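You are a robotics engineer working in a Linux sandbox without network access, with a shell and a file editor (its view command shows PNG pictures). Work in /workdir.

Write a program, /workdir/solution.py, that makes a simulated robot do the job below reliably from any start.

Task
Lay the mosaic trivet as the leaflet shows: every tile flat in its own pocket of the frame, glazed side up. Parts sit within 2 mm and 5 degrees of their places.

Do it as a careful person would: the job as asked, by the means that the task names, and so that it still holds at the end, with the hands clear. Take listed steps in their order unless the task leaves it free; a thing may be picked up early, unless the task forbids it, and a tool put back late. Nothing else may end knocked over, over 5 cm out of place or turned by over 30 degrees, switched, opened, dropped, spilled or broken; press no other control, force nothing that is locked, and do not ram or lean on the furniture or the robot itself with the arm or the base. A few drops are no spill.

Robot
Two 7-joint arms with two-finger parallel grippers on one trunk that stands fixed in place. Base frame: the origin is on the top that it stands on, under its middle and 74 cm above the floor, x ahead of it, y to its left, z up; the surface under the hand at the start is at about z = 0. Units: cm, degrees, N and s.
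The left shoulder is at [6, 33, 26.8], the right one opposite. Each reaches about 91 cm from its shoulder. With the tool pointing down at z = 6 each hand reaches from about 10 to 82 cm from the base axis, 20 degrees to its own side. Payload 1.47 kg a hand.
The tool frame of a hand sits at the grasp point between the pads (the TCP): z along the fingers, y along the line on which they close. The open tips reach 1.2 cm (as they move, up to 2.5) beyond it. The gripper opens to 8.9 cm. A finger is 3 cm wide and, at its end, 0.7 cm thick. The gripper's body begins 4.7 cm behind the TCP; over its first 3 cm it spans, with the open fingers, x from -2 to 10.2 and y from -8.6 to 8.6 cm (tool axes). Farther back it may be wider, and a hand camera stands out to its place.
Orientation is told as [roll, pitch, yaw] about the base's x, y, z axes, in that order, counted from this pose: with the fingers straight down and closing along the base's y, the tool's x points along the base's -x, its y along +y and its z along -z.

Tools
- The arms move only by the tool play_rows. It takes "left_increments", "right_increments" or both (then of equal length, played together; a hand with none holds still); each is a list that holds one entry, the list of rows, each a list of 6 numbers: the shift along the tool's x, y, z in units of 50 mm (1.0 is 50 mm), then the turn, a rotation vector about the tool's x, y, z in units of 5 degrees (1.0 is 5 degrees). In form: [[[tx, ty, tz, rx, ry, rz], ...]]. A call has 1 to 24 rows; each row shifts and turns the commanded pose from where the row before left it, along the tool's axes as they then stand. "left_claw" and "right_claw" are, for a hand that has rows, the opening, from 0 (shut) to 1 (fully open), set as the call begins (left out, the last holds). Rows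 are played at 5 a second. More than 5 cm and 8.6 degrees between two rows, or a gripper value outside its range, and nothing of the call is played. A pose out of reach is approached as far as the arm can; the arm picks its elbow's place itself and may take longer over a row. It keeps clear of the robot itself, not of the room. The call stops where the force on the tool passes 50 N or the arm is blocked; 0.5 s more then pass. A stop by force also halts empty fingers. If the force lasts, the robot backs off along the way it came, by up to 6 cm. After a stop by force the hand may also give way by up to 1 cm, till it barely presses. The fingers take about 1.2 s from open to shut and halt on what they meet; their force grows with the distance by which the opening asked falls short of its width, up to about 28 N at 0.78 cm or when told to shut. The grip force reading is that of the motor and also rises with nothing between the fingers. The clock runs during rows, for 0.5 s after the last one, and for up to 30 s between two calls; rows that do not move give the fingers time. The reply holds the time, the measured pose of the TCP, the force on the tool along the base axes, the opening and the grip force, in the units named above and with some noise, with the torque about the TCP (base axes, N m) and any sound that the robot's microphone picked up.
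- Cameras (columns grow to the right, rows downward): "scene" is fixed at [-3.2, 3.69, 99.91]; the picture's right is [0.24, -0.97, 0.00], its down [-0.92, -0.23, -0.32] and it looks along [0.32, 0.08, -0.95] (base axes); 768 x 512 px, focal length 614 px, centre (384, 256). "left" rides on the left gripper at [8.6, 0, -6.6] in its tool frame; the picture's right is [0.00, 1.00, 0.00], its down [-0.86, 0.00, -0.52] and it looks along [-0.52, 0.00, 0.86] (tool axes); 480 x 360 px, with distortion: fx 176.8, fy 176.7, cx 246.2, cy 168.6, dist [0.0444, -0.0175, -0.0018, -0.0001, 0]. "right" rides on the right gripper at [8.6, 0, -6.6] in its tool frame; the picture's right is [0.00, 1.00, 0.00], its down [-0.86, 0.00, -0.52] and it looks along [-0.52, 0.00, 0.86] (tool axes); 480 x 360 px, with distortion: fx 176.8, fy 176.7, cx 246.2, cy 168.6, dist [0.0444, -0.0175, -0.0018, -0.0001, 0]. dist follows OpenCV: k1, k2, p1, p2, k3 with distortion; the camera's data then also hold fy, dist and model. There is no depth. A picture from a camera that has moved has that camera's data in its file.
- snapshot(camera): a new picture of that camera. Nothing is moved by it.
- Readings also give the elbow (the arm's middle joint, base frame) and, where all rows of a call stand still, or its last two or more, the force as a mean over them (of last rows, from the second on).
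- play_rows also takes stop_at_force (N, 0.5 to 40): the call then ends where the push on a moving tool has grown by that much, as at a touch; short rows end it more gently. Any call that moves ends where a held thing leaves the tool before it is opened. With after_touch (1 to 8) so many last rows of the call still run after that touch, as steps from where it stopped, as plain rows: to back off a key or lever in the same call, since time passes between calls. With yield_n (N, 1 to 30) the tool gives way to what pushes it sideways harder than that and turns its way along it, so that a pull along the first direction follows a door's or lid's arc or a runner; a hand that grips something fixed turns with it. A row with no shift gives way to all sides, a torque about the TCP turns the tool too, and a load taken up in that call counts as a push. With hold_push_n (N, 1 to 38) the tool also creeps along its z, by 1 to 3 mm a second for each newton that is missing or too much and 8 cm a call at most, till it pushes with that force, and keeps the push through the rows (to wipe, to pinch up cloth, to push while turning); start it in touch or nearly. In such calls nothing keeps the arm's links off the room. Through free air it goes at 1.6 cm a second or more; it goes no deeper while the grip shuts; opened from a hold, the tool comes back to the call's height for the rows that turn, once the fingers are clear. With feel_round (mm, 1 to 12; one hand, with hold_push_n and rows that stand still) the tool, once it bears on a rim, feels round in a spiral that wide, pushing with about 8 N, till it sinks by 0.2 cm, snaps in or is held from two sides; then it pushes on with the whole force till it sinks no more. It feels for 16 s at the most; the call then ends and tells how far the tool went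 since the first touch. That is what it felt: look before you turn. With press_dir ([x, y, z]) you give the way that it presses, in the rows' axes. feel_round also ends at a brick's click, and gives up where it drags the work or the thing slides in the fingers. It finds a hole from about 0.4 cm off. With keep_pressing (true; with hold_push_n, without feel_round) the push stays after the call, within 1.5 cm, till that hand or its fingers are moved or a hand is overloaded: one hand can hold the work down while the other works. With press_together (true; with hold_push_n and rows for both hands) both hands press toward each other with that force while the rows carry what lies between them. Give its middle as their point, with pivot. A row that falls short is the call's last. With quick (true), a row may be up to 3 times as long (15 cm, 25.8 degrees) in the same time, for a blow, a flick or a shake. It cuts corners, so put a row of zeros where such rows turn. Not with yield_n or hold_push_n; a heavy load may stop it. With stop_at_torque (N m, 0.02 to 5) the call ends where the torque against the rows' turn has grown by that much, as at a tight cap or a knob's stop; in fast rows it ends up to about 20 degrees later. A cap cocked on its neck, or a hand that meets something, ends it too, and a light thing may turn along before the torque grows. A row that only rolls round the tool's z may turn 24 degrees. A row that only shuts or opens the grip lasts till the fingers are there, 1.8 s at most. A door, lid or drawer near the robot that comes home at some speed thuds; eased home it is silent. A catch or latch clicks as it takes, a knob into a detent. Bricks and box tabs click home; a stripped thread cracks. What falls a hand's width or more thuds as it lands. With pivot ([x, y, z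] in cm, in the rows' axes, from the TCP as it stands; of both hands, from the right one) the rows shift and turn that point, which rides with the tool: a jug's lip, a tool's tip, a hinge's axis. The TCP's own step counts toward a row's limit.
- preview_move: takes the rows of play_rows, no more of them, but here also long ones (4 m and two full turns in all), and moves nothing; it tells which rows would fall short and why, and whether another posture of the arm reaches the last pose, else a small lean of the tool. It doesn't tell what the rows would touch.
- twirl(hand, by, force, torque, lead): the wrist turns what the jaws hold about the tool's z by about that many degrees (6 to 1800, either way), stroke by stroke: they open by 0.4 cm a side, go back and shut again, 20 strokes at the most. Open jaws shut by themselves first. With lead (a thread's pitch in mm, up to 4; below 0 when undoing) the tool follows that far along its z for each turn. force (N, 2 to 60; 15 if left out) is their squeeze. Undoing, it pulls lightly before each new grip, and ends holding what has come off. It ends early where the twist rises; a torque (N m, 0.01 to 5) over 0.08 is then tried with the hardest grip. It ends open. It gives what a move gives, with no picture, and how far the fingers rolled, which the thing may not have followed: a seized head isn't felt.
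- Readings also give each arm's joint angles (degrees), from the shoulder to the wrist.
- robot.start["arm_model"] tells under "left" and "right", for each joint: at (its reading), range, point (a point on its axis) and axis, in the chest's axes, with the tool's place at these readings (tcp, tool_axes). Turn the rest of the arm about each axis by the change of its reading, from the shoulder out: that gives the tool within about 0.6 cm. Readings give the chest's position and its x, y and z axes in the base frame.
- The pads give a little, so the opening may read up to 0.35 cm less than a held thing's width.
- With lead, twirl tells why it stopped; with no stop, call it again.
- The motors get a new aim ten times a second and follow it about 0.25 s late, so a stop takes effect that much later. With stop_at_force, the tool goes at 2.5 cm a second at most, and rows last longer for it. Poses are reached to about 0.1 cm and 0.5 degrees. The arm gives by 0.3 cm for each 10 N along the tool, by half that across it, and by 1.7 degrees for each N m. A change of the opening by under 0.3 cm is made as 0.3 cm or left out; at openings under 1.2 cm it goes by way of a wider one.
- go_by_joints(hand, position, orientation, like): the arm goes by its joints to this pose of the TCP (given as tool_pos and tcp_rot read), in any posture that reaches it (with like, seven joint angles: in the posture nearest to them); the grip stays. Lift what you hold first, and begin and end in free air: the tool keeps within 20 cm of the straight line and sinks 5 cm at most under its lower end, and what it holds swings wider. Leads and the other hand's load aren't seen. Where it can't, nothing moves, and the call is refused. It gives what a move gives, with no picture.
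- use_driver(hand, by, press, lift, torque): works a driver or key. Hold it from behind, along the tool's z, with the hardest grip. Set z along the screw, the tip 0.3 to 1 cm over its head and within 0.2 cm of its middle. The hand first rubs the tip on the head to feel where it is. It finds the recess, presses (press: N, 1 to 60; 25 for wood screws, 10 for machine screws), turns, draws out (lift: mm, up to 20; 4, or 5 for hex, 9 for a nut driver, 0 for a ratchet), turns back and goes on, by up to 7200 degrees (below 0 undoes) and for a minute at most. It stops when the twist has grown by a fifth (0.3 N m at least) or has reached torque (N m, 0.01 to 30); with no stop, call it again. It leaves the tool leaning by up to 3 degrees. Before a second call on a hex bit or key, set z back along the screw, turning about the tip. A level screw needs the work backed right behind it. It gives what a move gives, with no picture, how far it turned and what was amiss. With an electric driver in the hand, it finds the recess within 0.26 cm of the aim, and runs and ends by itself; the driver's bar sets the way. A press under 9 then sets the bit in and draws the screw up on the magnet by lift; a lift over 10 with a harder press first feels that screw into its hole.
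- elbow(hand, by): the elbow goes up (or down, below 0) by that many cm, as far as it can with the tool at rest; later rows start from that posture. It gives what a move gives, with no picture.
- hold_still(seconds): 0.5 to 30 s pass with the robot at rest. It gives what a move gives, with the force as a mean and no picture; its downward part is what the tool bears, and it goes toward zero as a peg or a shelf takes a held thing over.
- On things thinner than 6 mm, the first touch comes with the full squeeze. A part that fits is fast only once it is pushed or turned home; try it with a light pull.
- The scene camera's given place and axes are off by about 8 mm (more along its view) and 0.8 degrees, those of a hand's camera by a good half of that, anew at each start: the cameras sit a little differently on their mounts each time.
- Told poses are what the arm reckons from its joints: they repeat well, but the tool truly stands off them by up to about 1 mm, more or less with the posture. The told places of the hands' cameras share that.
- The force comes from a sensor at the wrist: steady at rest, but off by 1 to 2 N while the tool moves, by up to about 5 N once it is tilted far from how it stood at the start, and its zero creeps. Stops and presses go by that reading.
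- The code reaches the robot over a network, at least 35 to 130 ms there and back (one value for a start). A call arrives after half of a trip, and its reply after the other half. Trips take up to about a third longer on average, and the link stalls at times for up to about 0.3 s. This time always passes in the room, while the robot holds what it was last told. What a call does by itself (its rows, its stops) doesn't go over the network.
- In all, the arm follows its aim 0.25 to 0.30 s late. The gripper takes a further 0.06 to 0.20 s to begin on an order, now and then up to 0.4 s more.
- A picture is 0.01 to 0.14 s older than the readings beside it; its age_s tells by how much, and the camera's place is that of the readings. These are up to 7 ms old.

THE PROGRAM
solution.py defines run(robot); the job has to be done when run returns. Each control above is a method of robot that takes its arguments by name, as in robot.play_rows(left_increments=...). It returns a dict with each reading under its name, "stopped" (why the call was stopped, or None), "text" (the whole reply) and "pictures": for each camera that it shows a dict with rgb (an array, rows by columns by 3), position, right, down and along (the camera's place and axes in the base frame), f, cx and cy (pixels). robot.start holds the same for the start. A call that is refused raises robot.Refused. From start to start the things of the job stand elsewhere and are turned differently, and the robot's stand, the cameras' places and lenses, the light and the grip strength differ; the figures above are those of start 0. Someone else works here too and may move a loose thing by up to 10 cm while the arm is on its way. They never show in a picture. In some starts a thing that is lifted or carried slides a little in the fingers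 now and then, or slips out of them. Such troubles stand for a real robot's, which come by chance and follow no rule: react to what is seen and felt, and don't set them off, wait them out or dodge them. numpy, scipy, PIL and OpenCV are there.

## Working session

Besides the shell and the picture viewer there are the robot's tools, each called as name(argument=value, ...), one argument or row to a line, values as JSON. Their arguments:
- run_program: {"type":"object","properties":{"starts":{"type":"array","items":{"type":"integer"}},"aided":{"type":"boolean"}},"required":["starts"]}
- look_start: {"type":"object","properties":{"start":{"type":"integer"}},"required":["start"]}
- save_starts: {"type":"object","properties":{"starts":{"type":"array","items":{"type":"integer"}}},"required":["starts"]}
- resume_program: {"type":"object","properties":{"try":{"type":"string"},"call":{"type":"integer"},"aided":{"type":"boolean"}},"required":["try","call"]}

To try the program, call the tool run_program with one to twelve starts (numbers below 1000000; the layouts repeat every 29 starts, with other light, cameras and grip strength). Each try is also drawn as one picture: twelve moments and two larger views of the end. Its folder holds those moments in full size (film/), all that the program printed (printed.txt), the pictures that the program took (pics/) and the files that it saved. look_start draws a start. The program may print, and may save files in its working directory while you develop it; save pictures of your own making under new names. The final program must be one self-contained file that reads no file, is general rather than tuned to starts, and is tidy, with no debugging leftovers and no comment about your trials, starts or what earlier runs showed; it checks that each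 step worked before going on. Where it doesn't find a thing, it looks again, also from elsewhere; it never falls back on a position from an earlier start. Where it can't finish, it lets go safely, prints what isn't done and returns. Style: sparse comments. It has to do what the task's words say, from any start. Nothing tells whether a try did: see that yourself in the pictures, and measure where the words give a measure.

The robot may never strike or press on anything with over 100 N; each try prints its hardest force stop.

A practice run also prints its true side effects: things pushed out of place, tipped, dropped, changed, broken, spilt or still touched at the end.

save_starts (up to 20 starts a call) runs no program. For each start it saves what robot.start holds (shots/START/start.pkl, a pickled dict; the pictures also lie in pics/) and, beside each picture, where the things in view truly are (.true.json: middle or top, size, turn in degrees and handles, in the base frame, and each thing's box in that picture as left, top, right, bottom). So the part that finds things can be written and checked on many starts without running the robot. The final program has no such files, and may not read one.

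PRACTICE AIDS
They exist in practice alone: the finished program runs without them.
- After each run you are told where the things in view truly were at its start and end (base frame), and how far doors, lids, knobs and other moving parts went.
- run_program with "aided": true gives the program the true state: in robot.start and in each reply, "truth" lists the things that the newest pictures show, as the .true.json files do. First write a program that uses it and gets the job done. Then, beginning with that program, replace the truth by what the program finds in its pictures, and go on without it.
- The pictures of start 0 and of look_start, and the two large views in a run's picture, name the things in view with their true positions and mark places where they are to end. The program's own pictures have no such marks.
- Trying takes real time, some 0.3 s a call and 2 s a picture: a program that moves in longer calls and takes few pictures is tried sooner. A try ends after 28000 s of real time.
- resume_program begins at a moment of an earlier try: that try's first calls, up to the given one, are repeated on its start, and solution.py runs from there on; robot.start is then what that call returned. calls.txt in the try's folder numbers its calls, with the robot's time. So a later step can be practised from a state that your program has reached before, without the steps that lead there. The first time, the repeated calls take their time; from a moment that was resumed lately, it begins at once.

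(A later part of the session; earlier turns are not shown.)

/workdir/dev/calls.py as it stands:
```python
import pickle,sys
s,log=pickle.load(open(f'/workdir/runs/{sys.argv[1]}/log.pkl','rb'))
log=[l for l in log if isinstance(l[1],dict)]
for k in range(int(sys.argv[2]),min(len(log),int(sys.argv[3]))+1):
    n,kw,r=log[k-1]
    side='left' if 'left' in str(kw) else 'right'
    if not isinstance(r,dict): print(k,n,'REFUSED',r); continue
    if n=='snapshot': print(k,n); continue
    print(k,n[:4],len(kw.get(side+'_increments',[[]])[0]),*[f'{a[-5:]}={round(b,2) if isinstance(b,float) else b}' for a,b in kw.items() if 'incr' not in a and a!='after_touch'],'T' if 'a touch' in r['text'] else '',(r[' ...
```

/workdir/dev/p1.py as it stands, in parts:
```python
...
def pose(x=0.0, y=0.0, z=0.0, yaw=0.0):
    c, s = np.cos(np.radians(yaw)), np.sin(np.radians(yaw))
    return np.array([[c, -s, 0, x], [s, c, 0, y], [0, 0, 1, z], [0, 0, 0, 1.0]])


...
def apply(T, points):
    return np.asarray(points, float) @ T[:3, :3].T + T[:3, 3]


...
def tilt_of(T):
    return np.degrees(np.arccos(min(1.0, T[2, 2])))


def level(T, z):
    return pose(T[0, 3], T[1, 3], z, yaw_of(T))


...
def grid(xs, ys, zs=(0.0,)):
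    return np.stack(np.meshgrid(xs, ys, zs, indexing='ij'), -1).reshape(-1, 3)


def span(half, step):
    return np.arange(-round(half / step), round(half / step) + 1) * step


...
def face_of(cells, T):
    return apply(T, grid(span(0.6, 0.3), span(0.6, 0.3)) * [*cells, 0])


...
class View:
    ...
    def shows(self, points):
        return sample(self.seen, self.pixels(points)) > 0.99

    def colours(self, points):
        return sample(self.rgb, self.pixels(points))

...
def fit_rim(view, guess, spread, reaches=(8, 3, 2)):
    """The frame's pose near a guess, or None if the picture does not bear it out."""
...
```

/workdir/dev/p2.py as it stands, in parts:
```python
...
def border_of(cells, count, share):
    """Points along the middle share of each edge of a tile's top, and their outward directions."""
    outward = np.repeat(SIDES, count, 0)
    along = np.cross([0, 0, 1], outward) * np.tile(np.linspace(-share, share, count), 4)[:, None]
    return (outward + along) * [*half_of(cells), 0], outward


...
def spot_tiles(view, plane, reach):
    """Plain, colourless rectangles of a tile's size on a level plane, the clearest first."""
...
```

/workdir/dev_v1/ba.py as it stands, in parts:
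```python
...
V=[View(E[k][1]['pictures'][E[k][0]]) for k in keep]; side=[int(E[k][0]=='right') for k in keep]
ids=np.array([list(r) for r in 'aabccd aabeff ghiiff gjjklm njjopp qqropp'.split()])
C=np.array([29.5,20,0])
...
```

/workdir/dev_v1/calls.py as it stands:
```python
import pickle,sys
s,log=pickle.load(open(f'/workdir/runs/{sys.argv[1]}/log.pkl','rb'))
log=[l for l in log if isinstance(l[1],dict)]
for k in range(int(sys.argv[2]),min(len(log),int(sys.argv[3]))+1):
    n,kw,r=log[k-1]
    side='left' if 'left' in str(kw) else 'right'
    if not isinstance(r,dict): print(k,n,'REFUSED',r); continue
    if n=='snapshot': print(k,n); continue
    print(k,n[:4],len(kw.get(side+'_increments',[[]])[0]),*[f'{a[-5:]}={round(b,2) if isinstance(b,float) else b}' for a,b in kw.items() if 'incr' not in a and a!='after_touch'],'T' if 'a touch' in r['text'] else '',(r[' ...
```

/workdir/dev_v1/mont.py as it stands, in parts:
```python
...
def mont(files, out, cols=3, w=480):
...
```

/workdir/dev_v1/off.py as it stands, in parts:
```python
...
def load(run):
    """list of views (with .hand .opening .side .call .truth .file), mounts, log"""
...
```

```bash
cd /workdir; python dev/calls.py 017_start1 27 31 q| cut -c1-260; python dev/calls.py 017_start1 86 89 q| cut -c1-260;  python dev/calls.py 017_start1 192 197 q| cut -c1-260;python dev/calls.py 017_start1 217 221 q| cut -c1-260; echo; python dev/calls.py 017_start3 1 42 q | grep -v snap| cut -c1-200; python - <<'E'
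import pickle
for run,k in (('017_start3',40),('017_start1',88),('017_start2',46)):
    s,log=pickle.load(open(f'runs/{run}/log.pkl','rb'))
    log=[l for l in log if isinstance(l[1],dict)]
    print([l for l in log[k-1][2]['text'].split('\n') if 'reach' in l or 'short' in l])
E
```

```text
27 play 19 _claw=0.15   [25.79, 15.19, 6.54] [0.5, -0.1, 0.0] [0.1, 0.3, -0.2] 1.32 0.1 [-22.1, 18.5, 75.2, 141.4, 149.5, -38.1, 77.3]
28 play 4 force=5   [25.92, 15.03, 5.15] [-0.2, 0.2, 0.0] [-0.3, -0.2, 0.0] 1.32 0.0 [-18.2, 20.3, 71.1, 141.8, 146.6, -36.0, 79.9]
29 play 17 force=1.5  stopped in row 17 (left hand): the force on the tool changed by as muc [25.99, 14.98, 4.42] [-0.2, 0.1, 0.0] [0.2, 0.2, 0.0] 1.32 0.1 [-15.6, 21.0, 68.8, 142.1, 144.8, -35.0, 81.7]
30 play 5 _claw=0.2   [25.99, 14.98, 4.42] [-0.2, 0.1, 0.0] [0.0, 0.1, 0.0] 1.8 0.0 [-15.7, 21.1, 68.8, 142.1, 144.8, -35.0, 81.7]
31 play 4   [25.93, 14.97, 8.74] [-0.2, 0.1, 0.0] [0.0, 0.0, -0.2] 1.8 0.2 [-30.8, 16.6, 82.7, 139.7, 154.7, -40.8, 71.2]
86 snapshot
87 play 24   [33.65, 2.07, 16.81] [0.3, -6.5, 0.1] [0.4, -0.1, 0.0] 8.88 0.1 [-124.4, -18.1, 175.5, 103.3, 175.3, -54.9, 54.0]
88 play 6   [30.15, 19.6, 16.48] [-2.7, -6.0, 27.7] [0.2, 0.1, 0.0] 8.88 0.0 [-110.0, 10.0, 147.7, 136.4, 166.9, -47.9, 74.0]
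89 play 2   [30.2, 19.59, 16.52] [0.1, 0.2, 27.5] [0.0, -0.2, 0.0] 8.88 0.1 [-101.4, 4.6, 132.6, 131.4, 175.8, -52.0, 61.4]
192 play 5 _claw=0.32   [31.45, 12.65, 4.51] [0.0, 0.1, -2.2] [0.1, -0.1, 0.2] 2.84 0.0 [-3.9, 26.6, 53.5, 129.3, 145.5, -39.5, 72.3]
193 play 4   [31.42, 12.65, 5.91] [0.0, 0.1, -2.2] [0.0, -0.1, 0.1] 2.84 0.1 [-6.2, 25.1, 55.8, 128.8, 147.8, -41.2, 70.0]
194 play 5 _claw=0.15   [31.42, 12.65, 5.9] [0.0, 0.1, -2.2] [0.1, -0.3, 0.0] 1.24 0.0 [-6.2, 25.1, 55.7, 128.8, 147.8, -41.2, 70.0]
195 play 21 force=1.5  stopped in row 21 (left hand): the force on the tool changed by as muc [31.48, 12.63, 5.03] [0.0, 0.1, -2.2] [-0.3, -0.1, 0.6] 1.24 0.1 [-4.6, 26.1, 54.2, 129.0, 146.4, -40.1, 71.4]
196 play 5 _claw=0.2   [31.48, 12.63, 5.04] [0.0, 0.1, -2.2] [0.1, -0.3, 0.5] 1.76 0.0 [-4.6, 26.1, 54.3, 129.0, 146.4, -40.1, 71.4]
197 play 4   [31.48, 12.59, 8.79] [0.0, 0.1, -2.2] [-0.2, -0.3, 0.0] 1.76 0.0 [-10.6, 22.2, 60.0, 127.2, 152.4, -44.8, 65.5]
217 play 8 _claw=0.15   [31.42, 12.62, 6.74] [0.2, 0.0, -2.1] [-0.4, -0.1, 0.7] 1.24 0.1 [-5.8, 23.6, 55.1, 128.1, 150.4, -42.0, 67.7]
218 play 3 force=5   [31.47, 12.64, 6.17] [0.2, 0.0, -2.1] [-0.2, -0.1, 0.4] 1.24 0.1 [-5.0, 24.2, 54.2, 128.4, 149.5, -41.3, 68.6]
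219 play 5 _claw=0.15   [31.48, 12.64, 6.18] [0.2, 0.0, -2.1] [-0.1, -0.1, 0.5] 1.24 0.1 [-5.0, 24.2, 54.3, 128.4, 149.5, -41.3, 68.6]
220 play 23 force=1.5  stopped in row 23 (left hand): the force on the tool changed by as muc [31.43, 12.65, 5.03] [0.2, 0.0, -2.1] [-0.3, -0.1, 0.8] 1.24 0.0 [-3.1, 25.4, 52.4, 128.9, 147.6, -39.8, 70.4]
221 play 5 _claw=0.2   [31.43, 12.65, 5.04] [0.2, 0.0, -2.1] [-0.2, -0.1, 1.0] 1.76 0.1 [-3.1, 25.4, 52.5, 128.9, 147.6, -39.8, 70.4]

1 play 2   [36.87, 13.23, 30.91] [0.0, 0.0, 0.1] [0.0, -0.1, 0.0] 8.88 0.0 [61.2, -24.2, -23.4, 125.0, -9.6, 77.6, -138.2]
2 play 16   [30.34, -62.17, 30.04] [0.1, -0.1, -68.0] [-0.2, 0.0, 0.2] 8.88 0.0 [32.6, -50.5, -56.7, 121.2, -40.2, 91.8, -125.0]
3 play 18   [30.41, 62.15, 30.0] [0.2, 0.0, 82.8] [0.2, 0.0, 0.0] 8.88 0.0 [16.6, -35.5, -51.4, 122.8, -27.3, 82.3, -122.1]
4 go_b 0 hand=left ition=[30.425929168088494, 62.109688838521166, 30.0] like=[-50, 10, 0, 100, 170, -70, 0] ation=[0, 0, 50]   [30.46, 62.12, 30.02] [0.2, -0.1, 49.8] [0.0, 0.2, -0.1] 8.88 0.0 [-69.6,
5 play 19 _claw=1.0   [30.19, 13.16, 24.16] [0.0, -0.1, 8.1] [-0.2, 0.0, -0.1] 8.88 0.0 [-68.7, 4.3, 111.3, 116.4, 175.6, -65.2, 52.6]
7 play 24   [30.35, 62.1, 29.83] [-0.2, 0.0, 50.2] [0.1, -0.1, -0.1] 8.88 0.0 [-101.6, 19.7, 67.2, 93.4, 161.7, -79.2, 18.2]
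8 go_b 0 hand=left ition=[30.425929168088494, 62.109688838521166, 30.0] like=[-50, 10, 0, 100, 170, -70, 0] ation=[0, 0, 50]   [30.43, 62.12, 30.02] [0.2, 0.1, 50.0] [0.1, 0.1, -0.2] 8.88 0.0 [-70.0, 
9 play 16 _claw=0.34   [33.28, 19.84, 15.05] [-0.1, -0.3, -8.1] [0.1, 0.0, 0.0] 2.95 0.1 [-51.5, 19.0, 89.6, 128.9, 155.8, -53.1, 45.0]
11 play 22   [30.43, 62.03, 30.01] [0.0, -0.2, 49.9] [0.1, 0.0, 0.0] 2.95 0.1 [-106.5, 25.0, 78.1, 94.0, 155.3, -81.2, 24.3]
12 go_b 0 hand=left ition=[30.425929168088494, 62.109688838521166, 30.0] like=[-50, 10, 0, 100, 170, -70, 0] ation=[0, 0, 50]   [30.46, 62.07, 30.04] [0.0, 0.0, 49.9] [0.1, 0.1, -0.2] 2.95 0.0 [-69.6,
13 play 17   [34.18, 19.12, 8.02] [0.2, -0.1, 82.1] [0.1, 0.0, -0.2] 2.95 0.1 [-25.1, 21.6, 61.9, 130.2, 151.5, -43.1, 138.9]
15 play 16   [30.97, 25.71, 7.98] [-0.1, -0.4, -7.8] [0.0, -0.2, -0.2] 2.95 0.0 [-60.6, 34.8, 95.2, 145.9, 131.1, -49.1, 64.5]
16 elbo 0 hand=left by=10   [30.97, 25.7, 8.02] [-0.1, -0.2, -7.8] [-0.1, 0.0, -0.2] 2.95 0.0 [-47.8, 8.2, 69.0, 140.7, 167.2, -36.8, 23.5]
18 play 7   [36.47, 14.75, 7.97] [0.1, 0.3, -8.4] [0.0, 0.0, -0.3] 2.95 0.0 [-11.9, 27.8, 54.8, 121.0, 148.7, -47.0, 53.8]
20 play 9   [33.54, 20.9, 8.01] [0.1, 0.2, -50.0] [0.1, -0.1, -0.1] 2.95 0.0 [-36.4, 24.1, 73.0, 134.1, 145.6, -44.1, 11.3]
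22 play 10   [34.39, 21.14, 8.02] [0.1, -0.2, -99.9] [0.1, 0.0, 0.0] 2.95 0.0 [-42.3, 36.0, 82.8, 135.2, 131.5, -51.1, -25.8]
24 play 24   [30.34, 62.06, 30.05] [-0.4, -0.3, 50.1] [0.3, 0.1, -0.4] 2.95 0.0 [-93.6, 15.0, 53.9, 93.0, 168.0, -78.0, 11.9]
25 play 1   [30.35, 62.04, 30.0] [-0.2, -0.2, 50.0] [0.2, 0.0, -0.1] 2.95 0.1 [-93.5, 15.0, 53.9, 93.1, 167.9, -78.0, 12.0]
26 go_b 0 hand=left ition=[30.425929168088494, 62.109688838521166, 30.0] like=[-50, 10, 0, 100, 170, -70, 0] ation=[0, 0, 50]   [30.48, 62.15, 30.06] [-0.2, 0.0, 50.0] [0.2, 0.0, -0.2] 2.95 0.0 [-70.4
27 play 17 _claw=0.15   [25.79, 20.12, 6.66] [-0.1, 0.0, 0.2] [0.2, 0.2, -0.1] 1.25 0.0 [-42.0, 7.2, 79.9, 145.9, 167.2, -33.4, 48.7]
28 play 5 force=5   [25.82, 20.0, 5.13] [-0.1, 0.0, 0.2] [0.1, -0.1, -0.1] 1.25 0.0 [-31.6, 11.0, 72.0, 146.7, 159.7, -31.4, 57.8]
29 play 17 force=1.5 T  [25.83, 20.03, 4.63] [0.0, 0.0, 0.2] [-0.4, 0.3, 4.1] 1.25 0.1 [-28.9, 12.0, 69.8, 147.1, 157.6, -30.7, 60.2]
30 play 3   [25.85, 19.97, 6.81] [0.3, 0.1, 0.2] [0.2, 0.4, -0.2] 1.25 0.0 [-42.5, 9.5, 82.4, 145.7, 163.0, -34.6, 54.2]
31 play 24   [30.62, 62.04, 29.98] [0.0, -0.1, 49.8] [0.2, -0.1, -0.1] 1.25 0.1 [-107.1, 28.5, 82.4, 94.1, 151.5, -82.7, 28.0]
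32 go_b 0 hand=left ition=[30.425929168088494, 62.109688838521166, 30.0] like=[-50, 10, 0, 100, 170, -70, 0] ation=[0, 0, 50]   [30.46, 62.14, 30.01] [-0.1, 0.1, 49.9] [0.2, 0.0, 0.1] 1.25 0.0 [-70.6,
33 play 15 _claw=1.0   [36.51, 20.35, 13.86] [0.1, 0.1, 8.1] [0.3, 0.0, -0.3] 8.88 0.1 [-40.3, 24.0, 76.9, 123.9, 150.8, -54.3, 61.7]
35 play 19   [30.51, 62.04, 30.0] [0.2, -0.3, 50.1] [0.0, 0.1, -0.3] 8.88 0.1 [-108.0, 30.0, 84.9, 94.7, 149.6, -83.3, 30.0]
36 go_b 0 hand=left ition=[30.425929168088494, 62.109688838521166, 30.0] like=[-50, 10, 0, 100, 170, -70, 0] ation=[0, 0, 50]   [30.51, 62.1, 29.98] [0.1, 0.0, 50.1] [0.2, 0.0, 0.0] 8.88 0.0 [-70.7, 1
37 play 18 _claw=1.0   [40.37, 7.99, 17.07] [-0.1, -24.9, -0.1] [0.4, -0.1, -0.4] 8.88 0.1 [-98.7, -10.2, 145.6, 117.7, 159.8, -38.5, 62.3]
39 play 24   [40.29, 8.05, 17.1] [0.9, -7.2, -0.2] [0.2, -0.1, 0.0] 8.88 0.1 [-136.8, -18.6, 175.7, 101.9, 175.2, -54.6, 41.7]
40 play 1   [40.28, 8.05, 17.04] [0.9, -7.2, -0.2] [0.3, 0.0, -0.1] 8.88 0.0 [-136.8, -18.6, 175.7, 102.0, 175.3, -54.5, 41.6]
41 play 2   [40.29, 8.05, 17.05] [0.9, -7.2, -0.2] [0.3, -0.1, -0.2] 8.88 0.0 [-136.8, -18.6, 175.7, 102.0, 175.2, -54.5, 41.6]
42 play 2   [40.3, 8.03, 17.06] [1.3, -6.9, -0.3] [0.3, 0.0, -0.1] 8.88 0.2 [-136.8, -19.1, 175.7, 101.4, 175.2, -55.1, 41.6]
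[]
[]
[]
```

View /workdir/runs/017_start1/film.png

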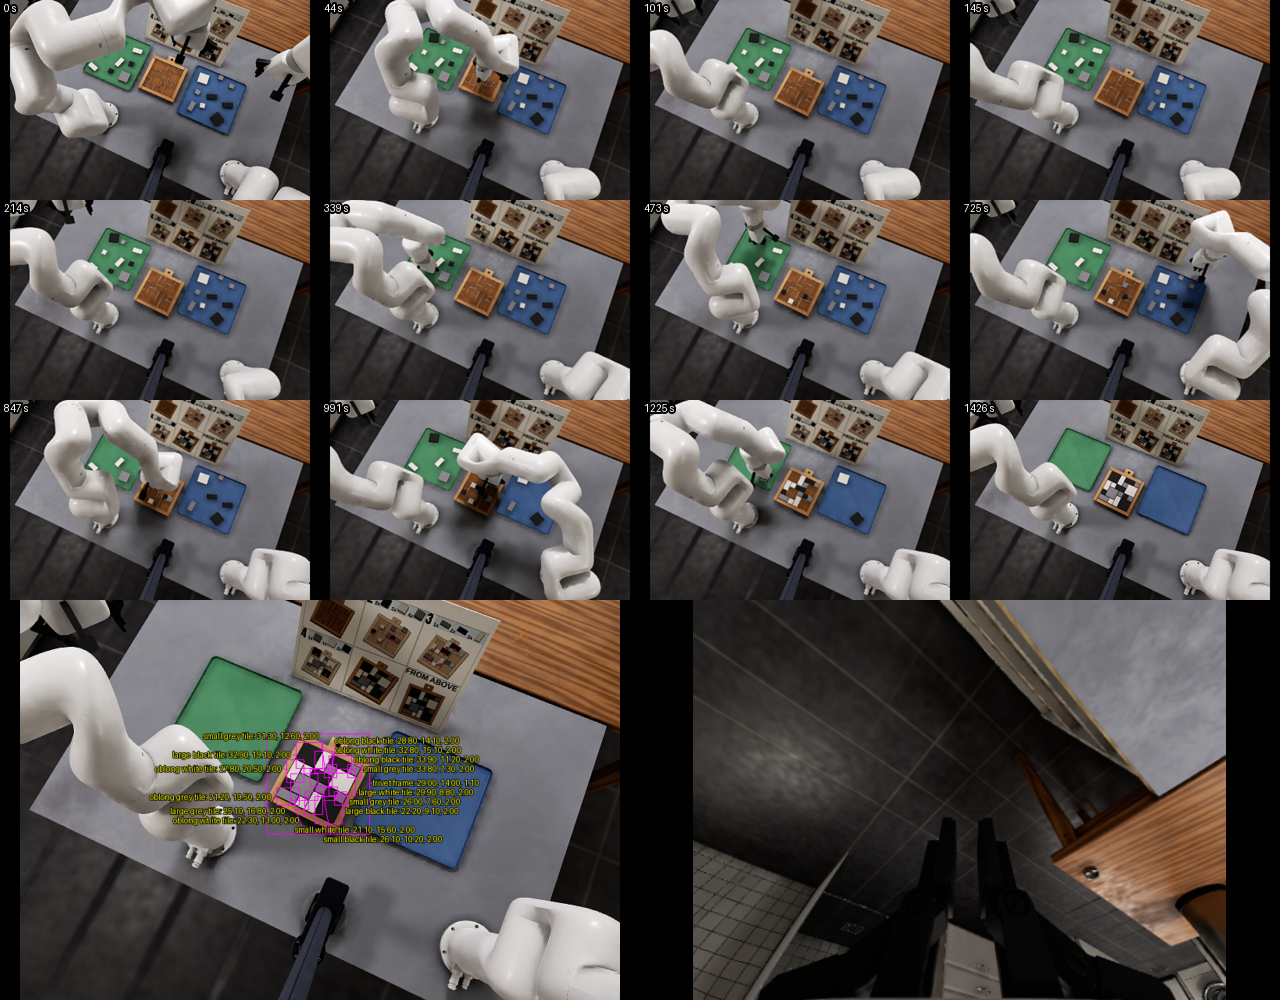

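```bash
cd /workdir && ls -l --time-style=full-iso runs/017_start*/{solution.py,log.pkl} runs/016_start*/{solution.py,log.pkl} | awk '{print $7,$9}'; python - <<'E'
import pickle
for run,ks in (('017_start3',(39,40,41)),('017_start1',(87,88))):
    s,log=pickle.load(open(f'runs/{run}/log.pkl','rb'))
    log=[l for l in log if isinstance(l[1],dict)]
    for k in ks: print(k,[l for l in log[k-1][2]['text'].split('\n') if not l.startswith(('left_','right_','chest'))])
import numpy as np, collections
t=0; T=collections.Counter(); N=collections.Counter()
for n,kw,r in log:
    if not isinstance(r,dict) or 'clock' not in r: N[n]+=1; continue
    rows=len(kw.get('left_increments',kw.get('right_increments',[[]]))[0])
    key=n if n!='play_rows' else 'touch' if 'after_touch' in kw else 'guard' if 'stop_at_force' in kw else 'grip' if rows==5 and 'claw' in str(kw) else 'long' if rows>9 else 'short'
    T[key]+=r['clock']-t; N[key]+=1; t=r['clock']
print({k:(N[k],round(T[k])) for k in N})
E
grep -E "posture|survey|peck|seated|look" runs/017_start1/trace.txt | cut -c1-250 | tail -75
```

```text
05:40:50.165815405 runs/016_start1/log.pkl
05:32:21.871385983 runs/016_start1/solution.py
05:40:06.137817382 runs/016_start3/log.pkl
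05:32:21.453975575 runs/016_start3/solution.py
06:06:06.361747314 runs/017_start1/log.pkl
05:43:39.035963619 runs/017_start1/solution.py
05:45:29.566113565 runs/017_start2/log.pkl
05:43:39.344652716 runs/017_start2/solution.py
05:45:17.833803384 runs/017_start3/log.pkl
05:43:38.771261033 runs/017_start3/solution.py
39 ['clock: 104.3', 'left hand out of reach, approached as far as the arm can: row 4 (row 4: joint 3, 5 at its end (1 is at the shoulder); short by 0.1 cm and 7.0 degrees)', "left joints allow a turn about the tool's z of: [210.0, -130.0]"]
40 ['clock: 105.1', "left joints allow a turn about the tool's z of: [210.0, -130.0]"]
41 ['clock: 105.9', 'left hand out of reach, approached as far as the arm can: row 1 (row 1: joint 3, 5 at its end (1 is at the shoulder); short by 0.0 cm and 7.0 degrees)', "left joints allow a turn about the tool's z of: [210.0, -130.0]"]
87 ['clock: 240.7', 'left hand out of reach, approached as far as the arm can: row 4 (row 4: joint 3, 5 at its end (1 is at the shoulder); short by 0.0 cm and 6.0 degrees)', "left joints allow a turn about the tool's z of: [230.0, -120.0]"]
88 ['clock: 242.7', "left joints allow a turn about the tool's z of: [310.0, -110.0]"]
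{'short': (183, 273), 'long': (107, 502), 'go_by_joints': (27, 60), 'snapshot': (75, 0), 'elbow': (4, 6), 'guard': (5, 7), 'touch': (91, 405), 'grip': (83, 173)}
[131]   peck [ 0.003  0.043 -0.002] 3.3
[135]   seated -0.02
[136] posture left True [-57.1, 16.7, 102.6, 151.3, 151.4, -35.9, 67.7]
[141]   look [35.026 33.378 94.718] 0.85 black 0.24 0.17 3.8
[152]   peck [ 0.041 -0.021 -0.02 ] 3.4
[156]   seated -0.04
[159]   look [ 35.016  48.745 174.699] 1.0 white 1.65 2.16 21.1
[170]   peck [ 0.067  0.007 -0.04 ] 4.6
[174]   seated -0.04
[175] posture left True [-33.8, 3.0, 84.6, 146.8, 174.6, -32.8, 53.2]
[180]   look [43.943 42.477 87.217] 0.98 grey 1.05 1.07 9.8
[191]   peck [0.    0.062 0.01 ] 0.2
[199] posture left True [-65.8, 23.0, 132.9, 130.0, 161.5, -67.0, 84.5]
[207] posture left True [-20.5, 33.2, 83.1, 127.4, 138.8, -55.9, -37.5]
[224] posture left True [-66.7, 22.5, 132.9, 129.7, 162.3, -67.0, 83.7]
[247] survey [34.813 41.06 ] 20 [((2, 1), 1.77, 11.2), ((2, 1), 1.68, 10.1), ((2, 1), 1.54, 6.1), ((2, 2), 1.08, 5.4), ((1, 1), 1.08, 5.1), ((2, 2), 0.28, 2.0)]
[247] posture left True [-129.3, 15.3, 124.3, 130.6, 164.8, -59.1, 23.5]
[252] survey [ 34.78 -10.99] 20 [((1, 1), 1.68, 10.1), ((2, 1), 0.22, 6.0), ((2, 1), 0.22, 5.9), ((2, 1), 0.99, 5.5), ((2, 2), 1.61, 5.4), ((1, 1), 1.0, 3.8), ((2, 2), 0.21, 3.6), ((1, 1), 0.96, 3.2), ((1, 1), 1.0, 3.1)]
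[254]   look [  32.99    47.082 -179.796] 1.0 grey 1.08 1.17 12.5
[265]   peck [0.013 0.004 0.   ] 3.0
[269]   seated -0.03
[271] posture right True [-108.5, 35.2, 90.5, 95.1, 144.7, -86.1, 34.8]
[274]   look [ 44.714 -17.491  91.151] 1.0 grey 1.0 1.16 12.2
[285]   peck [0.017 0.041 0.11 ] 2.9
[289]   seated -0.01
[292]   look [ 35.044  -3.275 173.131] 1.0 grey 0.96 1.14 16.6
[303]   peck [-0.038  0.042  0.364] 2.8
[307]   seated -0.01
[312]   look [29.743 -7.955 98.964] 1.0 white 1.68 2.68 22.7
[323]   peck [-0.016 -0.026 -0.03 ] 3.1
[327]   seated -0.02
[332]   look [ 46.543 -11.14  176.842] 0.94 grey 1.0 0.99 12.5
[346]   peck [ 0.016 -0.009  0.284] 2.5
[350]   seated -0.01
[353]   look [ 35.789 -10.603 110.019] 0.96 black 0.22 0.18 2.5
[367]   peck [ 0.014 -0.027  0.414] 2.8
[371]   seated 0.0
[374]   look [ 34.974 -19.095 111.549] 1.0 black 0.22 0.18 4.0
[388]   peck [ 0.095 -0.027  0.411] 2.7
[390]   peck [0.062 0.042 0.381] 2.8
[392]   peck [0.033 0.021 0.391] 2.8
[396]   seated 0.0
[399] posture left True [-108.9, 32.3, 87.5, 94.9, 147.8, -84.3, 31.6]
[402]   look [ 33.33   39.057 -17.373] 1.0 white 1.68 2.07 19.4
[413]   peck [0.11  0.005 0.35 ] 3.6
[415]   peck [ 0.081 -0.006  0.35 ] 3.5
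[417]   peck [ 0.032 -0.028  0.34 ] 3.4
[421]   seated -0.04
[424]   look [  25.573   50.259 -107.514] 1.0 white 1.77 1.78 14.7
[435]   peck [0.078 0.001 0.31 ] 4.5
[437]   peck [ 0.078 -0.009  0.32 ] 4.3
[439]   peck [ 0.048 -0.001  0.32 ] 4.2
[443]   seated -0.04
[446]   look [ 42.723  33.313 -83.812] 1.0 white 1.54 1.68 17.1
[457]   peck [ 0.009 -0.024  0.31 ] 3.2
[461]   seated -0.01
[464]   look [ 27.344  -3.262 173.435] 1.0 grey 0.99 0.79 4.2
[475]   peck [ 0.007 -0.019  0.32 ] 6.3
[479]   seated -0.01
[480] posture left True [-64.9, 12.2, 114.6, 152.9, 159.8, -34.0, 155.1]
[485]   look [  27.311   33.366 -178.051] 1.0 grey 1.08 1.02 3.5
[498]   peck [0.015 0.065 0.49 ] 5.5
[500]   peck [0.036 0.036 0.5  ] 4.8
[504]   seated -0.02
[505] posture left True [-30.6, 14.0, 79.9, 144.0, 156.0, -36.0, 66.6]
[509]   look [  44.4     48.067 -163.194] 1.0 black 0.28 0.18 3.2
[521]   peck [ 0.03  -0.024  0.436] 3.2
[525]   seated -0.01
[528]   look [42.677 -3.221 94.295] 1.0 white 1.61 1.7 14.2
[542]   peck [0.088 0.005 0.357] 3.0
[544]   peck [ 0.02  -0.048  0.377] 3.4
[548]   seated -0.01
[552]   look [ 26.576 -16.762 150.987] 1.0 black 0.21 0.22 5.0
[566]   peck [-0.007 -0.012  0.43 ] 3.6
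[570]   seated -0.02
```

```bash
cd /workdir && grep -vE "posture|hold|look|PLAN" runs/017_start1/trace.txt | cut -c1-200 | head -36; grep -E "  top|  frame" runs/017_start1/trace.txt | cut -c1-100 | tail -24; python - <<'E'
import sys; sys.path.insert(0,'dev')
from off import *
views,mounts,log=load('017_start1')
print([(v.call,v.file[-14:]) for v in views if 60<v.call<85 or 205<v.call<216 or v.call>570])
mont([v.file for v in views if v.call in (70,573) or 209<v.call<215],'v/a.png',3,480)
E
```

```text
[6] found frame [34.722 15.41   1.45  -0.134 -0.406 -0.202] 0.79
[23] calib 6 [True, True, True, True, True, True]
[23] fit [-0.42   0.138 -0.748  0.177  0.217 -0.188 -0.369 -0.299  0.272  0.   ] [0.052 0.024 0.015 0.029 0.05  0.21 ] 0.9397590361445783 []
[23] fit [-0.404  0.136 -0.748  0.176  0.154 -0.07  -0.369 -0.302  0.137 -0.53 ] [0.059 0.016 0.016 0.029 0.05  0.206] 0.9438700147710487 [16, 16, 16, 16, 16, 16]
[29] Setback: stopped in row 17 (left hand): the force on the tool changed by as much as was asked; the commanded pose now lies on the row's line, as far along as the tool got
[36] found frame [27.785 14.473  1.455 -0.235 -0.147 -2.439] 0.81
[58] calib 6 [True, True, True, True, True, True]
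[58] fit [-0.434  0.138 -0.741  0.173  0.239 -0.194 -0.331 -0.309  0.309  0.   ] [0.044 0.028 0.016 0.048 0.072 0.147] 0.9499136442141624 []
[58] fit [-0.413  0.136 -0.741  0.171  0.183 -0.108 -0.331 -0.308  0.205 -0.438] [0.044 0.027 0.017 0.049 0.07  0.141] 0.957037037037037 [16, 16, 16, 16, 16, 16]
[65] mount [ -8.917  -0.358   7.329 109.74  109.923  30.549] [27.545 14.099  2.1    0.     0.    -2.274] rise 0.04369230769230725
[70]   frame [27.556 14.114  2.137 -0.     0.023 -2.3  ]
[70] Setback: the pockets are not clear
[76] found frame [27.48  14.116  2.153 -0.003 -0.337 -2.203] 0.84
[81]   frame [27.562 14.102  2.137 -0.056  0.009 -2.284]
[88] Setback: the left arm fell short
[94] found frame [27.427 14.109  2.165 -0.059 -0.193 -2.257] 0.84
[106] calib 4 [True, True, True, True]
[106] fit [-0.003 -0.17   0.575  0.244  0.052 -0.174  0.077 -0.016  0.23   0.   ] [0.029 0.019 0.019 0.044 0.041 0.039] 1.0 []
[106] fit [ 0.007 -0.17   0.576  0.243  0.077 -0.248  0.077 -0.005  0.308 -0.665] [0.027 0.023 0.018 0.052 0.043 0.039] 1.0 [16, 16, 16, 16]
[110] mount [ -8.438  -0.057   6.07  109.704 110.05   30.294] [27.569 14.003  2.1    0.     0.    -2.623] rise -4.440892098500626e-16
[112] survey [34.783 -9.94 ] 0 [((1, 1), 1.6, 11.2), ((2, 1), 0.97, 6.1), ((2, 1), 0.23, 5.8), ((2, 2), 1.47, 5.3), ((2, 1), 0.24, 4.8), ((2, 2), 0.25, 3.8), ((1, 1), 0.97, 3.5), ((1, 1), 0.99, 3.4), 
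[116] survey [34.96 40.31] 0 [((2, 1), 1.77, 12.6), ((2, 1), 1.66, 9.1), ((1, 1), 1.65, 9.0), ((1, 1), 0.24, 7.9), ((1, 1), 0.24, 6.7), ((2, 1), 1.53, 5.6), ((2, 2), 1.08, 4.8), ((1, 1), 1.05, 2.6), (
[126]   top 1.4 held [ 0.005 -0.052  0.421] 2.36
[129]   frame [27.579 14.087  2.142  0.023  0.075 -2.281]
[131]   peck [ 0.003  0.043 -0.002] 3.3
[135]   seated -0.02
[147]   top 1.42 held [-0.019 -0.06   0.494] 2.36
[150]   frame [27.577 14.088  2.146  0.014  0.084 -2.299]
[152]   peck [ 0.041 -0.021 -0.02 ] 3.4
[156]   seated -0.04
[165]   top 1.42 held [-0.043  0.055  0.444] 2.36
[168]   frame [27.582 14.093  2.116  0.005  0.025 -2.336]
[170]   peck [ 0.067  0.007 -0.04 ] 4.6
[174]   seated -0.04
[186]   top 1.41 held [-0.032 -0.085  0.534] 2.36
[189]   frame [27.571 14.046  2.137 -0.007  0.068 -2.321]
[321]   frame [27.571 14.099  2.141  0.018  0.05  -2.3  ]
[341]   top 1.37 held [-0.005  0.081  0.294] 2.36
[344]   frame [27.597 14.03   2.085 -0.025 -0.004 -2.582]
[362]   top 1.39 held [-0.038 -0.043  0.394] 4.96
[365]   frame [27.57  14.019  2.108 -0.017  0.065 -2.634]
[383]   top 1.4 held [-0.016  0.023  0.381] 4.96
[386]   frame [27.575 14.023  2.087 -0.015 -0.    -2.589]
[408]   top 1.44 held [ 0.003 -0.073  0.384] 2.36
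[411]   frame [27.57  14.109  2.136 -0.015  0.05  -2.309]
[430]   top 1.44 held [0.031 0.05  0.344] 2.36
[433]   frame [27.572 14.087  2.142  0.022  0.069 -2.309]
[452]   top 1.41 held [-0.007 -0.02   0.324] 2.36
[455]   frame [27.568 14.101  2.111  0.013  0.035 -2.266]
[470]   top 1.42 held [0.029 0.012 0.354] 2.36
[473]   frame [27.537 14.125  2.151 -0.068 -0.014 -2.314]
[493]   top 1.44 held [ 0.044 -0.029  0.493] 4.96
[496]   frame [27.583 14.094  2.149 -0.002  0.045 -2.243]
[516]   top 1.45 held [-0.026 -0.01   0.43 ] 4.96
[519]   frame [27.576 14.097  2.14   0.003  0.02  -2.265]
[537]   top 1.43 held [0.009 0.103 0.371] 4.96
[540]   frame [27.564 14.09   2.126 -0.007  0.054 -2.327]
[560]   top 1.42 held [0.002 0.054 0.444] 4.96
[564]   frame [27.569 14.111  2.133  0.003  0.069 -2.259]
[573]   frame [27.554 14.1    2.144  0.007  0.014 -2.277]
[(70, 's/094_left.png'), (76, 's/101_left.png'), (81, 's/107_left.png'), (207, 's/249_left.png'), (212, 's/254_left.png'), (214, 's/257_left.png'), (573, 's/633_left.png')]
```

View /workdir/v/a.png

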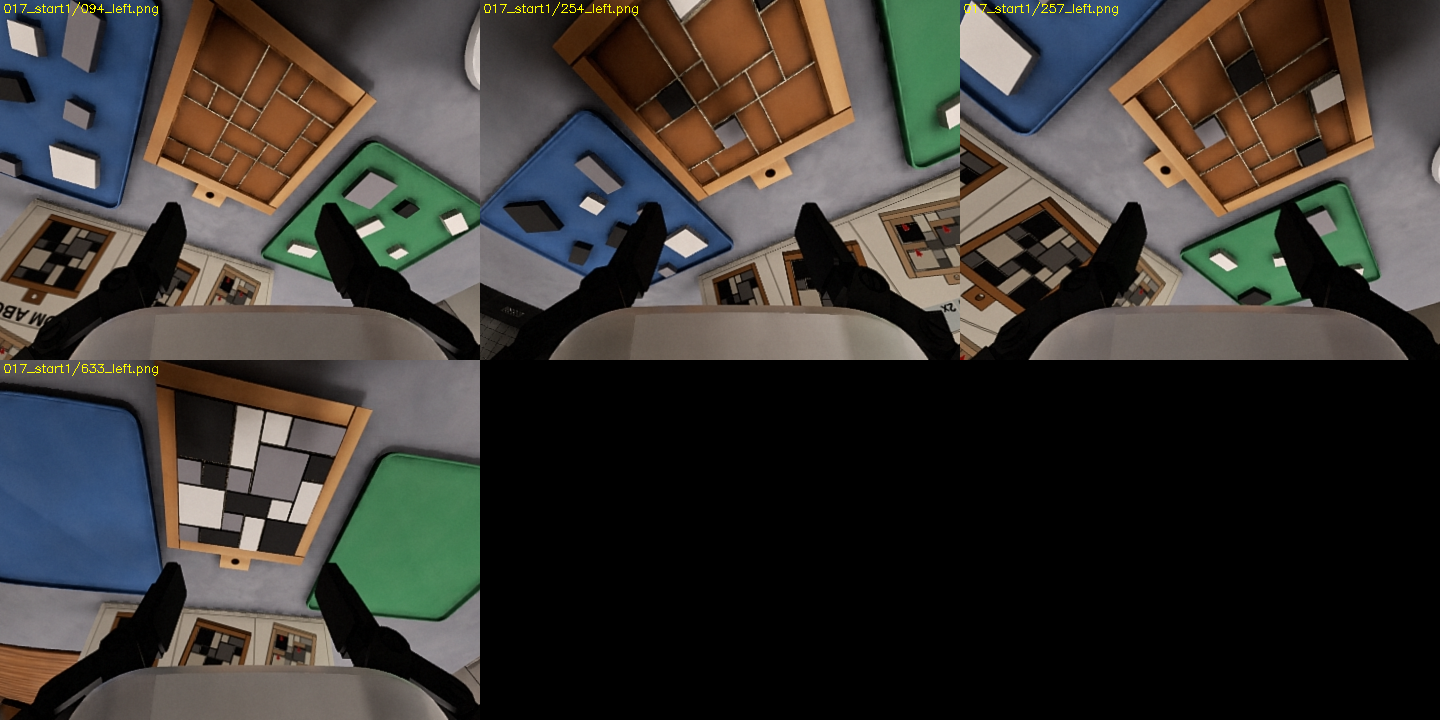

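```bash
cd /workdir && python - <<'E'
import sys; sys.path.insert(0,'dev')
from off import *
ids='aabccd aabeff ghiiff gjjklm njjopp qqropp'.split()
ID=np.array([[c for c in r] for r in ids])[::-1,::-1]
for run in ['014_start1','014_start2','014_start3','015_start1','015_start2','015_start3','017_start1','017_start2','017_start3','013_start0','010_start21','010_start28','010_start32','010_start35','009_start12','009_start27']:
    try: views,mounts,log=load(run)
    except Exception as e: print(run,e); continue
    out=[];tones=[]
    for v in views[:30]:
        z=v.hand[2,3]
        if 7.5<z<15.5 and v.side in mounts and tilt_of(v.hand)<3:
            fr=fit_rim(v,mounts[v.side][1],[1,1,.1,.1,.1,3])
            if fr is None: continue
            a=[];b=[]
            for i,j in np.argwhere(np.indices((11,11)).sum(0)%2):
                x,y=(np.array([i,j])-5)*1.3
                pts=apply(fr@pose(x,y,-.2,0 if i%2 else 90),grid(span(.5,.05),span(.8,.1))).reshape(21,17,3)
                if not v.shows(pts).all(): continue
                c=v.colours(pts).mean(1); p=c@[-.3,0,1]
                val=p[6:15].max()-max(p[0],p[-1])
                (b if ID[i//2,j//2]==ID[(i+1)//2,(j+1)//2] else a).append((val,100*val/(c[:,0].mean()+10)))
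            out.append('%d/%d,%d/%d'%(min(x[0] for x in a),max(x[0] for x in b),min(x[1] for x in a),max(x[1] for x in b)))
        if abs(z-20)<.5:
            tones+=[t.tone for t in spot_tiles(v,level(v.hand@pose(3),1.4),17)]
    print(run,*out[:9]); 
    t=np.sort(tones)
    if len(t): 
        g=np.where(np.diff(t)>.12)[0]; print('    tones',[(len(s),round(s[0],2),round(s[-1],2)) for s in np.split(t,g+1)])
E
```

```text
014_start1
014_start2
014_start3
015_start1 20/0,16/0 25/1,19/0 23/1,23/0 25/0,21/0 27/0,26/0 34/0,24/0 19/0,16/0 15/0,16/0 26/1,31/1
    tones [(6, 0.21, 0.29), (6, 0.89, 1.1), (2, 1.48, 1.49), (4, 1.63, 1.76)]
015_start2 17/1,12/0 20/0,15/0 19/0,17/0 38/1,24/0 14/0,12/0 29/0,17/0 15/0,10/0 27/1,21/0 16/0,15/0
    tones [(6, 0.23, 0.31), (6, 0.93, 1.11), (6, 1.35, 1.65)]
015_start3 19/0,13/0 18/0,11/0 19/0,17/0 31/0,24/0 14/0,13/0 34/1,19/0 25/1,16/0 16/0,11/0 23/0,21/0
    tones [(9, 0.24, 0.33), (8, 0.99, 1.18), (1, 1.53, 1.53), (5, 1.67, 1.78), (2, 2.09, 2.09)]
017_start1 -14/30,-11/38 -77/83,-56/63 -15/60,-11/50 20/1,20/0 23/0,28/0 20/0,20/0 25/0,21/0 23/0,20/0 27/1,23/0
    tones [(6, 0.22, 0.3), (6, 0.9, 1.07), (6, 1.47, 1.74)]
017_start2 18/0,12/0 18/0,19/0 21/1,18/0 28/0,20/0 16/0,12/0 27/0,15/0 17/0,12/0
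017_start3 19/1,13/0 15/0,10/0 22/0,18/0 38/0,30/0 19/1,17/0 23/0,14/0 25/0,19/0
013_start0
010_start21
010_start28
010_start32
010_start35
009_start12
    tones [(6, 0.21, 0.29), (5, 0.93, 1.16), (2, 1.43, 1.45), (4, 1.59, 1.73)]
009_start27
    tones [(5, 0.25, 0.28), (4, 1.01, 1.06), (1, 1.23, 1.23), (4, 1.61, 1.66), (1, 1.79, 1.79)]
```

```bash
cd /workdir && cat > dev/tones.py <<'E'
import sys; sys.path.insert(0,'/workdir/dev')
from off import *
im=np.full((780,780,3),255,np.uint8)
D=[]
for run in sys.argv[1:]:
    try: views,mounts,log=load(run)
    except Exception as e: continue
    for v in views:
        z=v.hand[2,3]
        if abs(z-20)<.5 or abs(z-6.8)<.2 and v.opening<1.5:
            for t in spot_tiles(v,level(v.hand@pose(3 if z>10 else -6),1.4),17 if z>10 else 5):
                if t.score<1.5: continue
                border,outward=border_of(t.cells,5,1)
                g=v.colours(apply(t.pose,border+outward-[0,0,1]))
                l=np.median(v.colours(face_of(t.cells,t.pose)).mean(1)); gm=np.percentile(g.max(1),65)
                c=np.median(g,0).argmax()
                D.append((gm,l,c,z))
                cv2.circle(im,(int(gm*3),780-int(l*3)),3,[(0,0,255),(0,160,0),(255,0,0)][c],-1 if z>10 else 1)
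cv2.line(im,(0,780),(600,0),(0,0,0))
for k in range(0,780,150): cv2.line(im,(k,0),(k,780),(220,220,220)); cv2.line(im,(0,780-k),(780,780-k),(220,220,220))
cv2.imwrite('/workdir/v/a.png',im); pickle.dump(D,open('/tmp/tones.pkl','wb'))
E
python dev/tones.py $(ls runs | grep -E "^0(08|09|10|15|17)")
```

```text
(no output)
```

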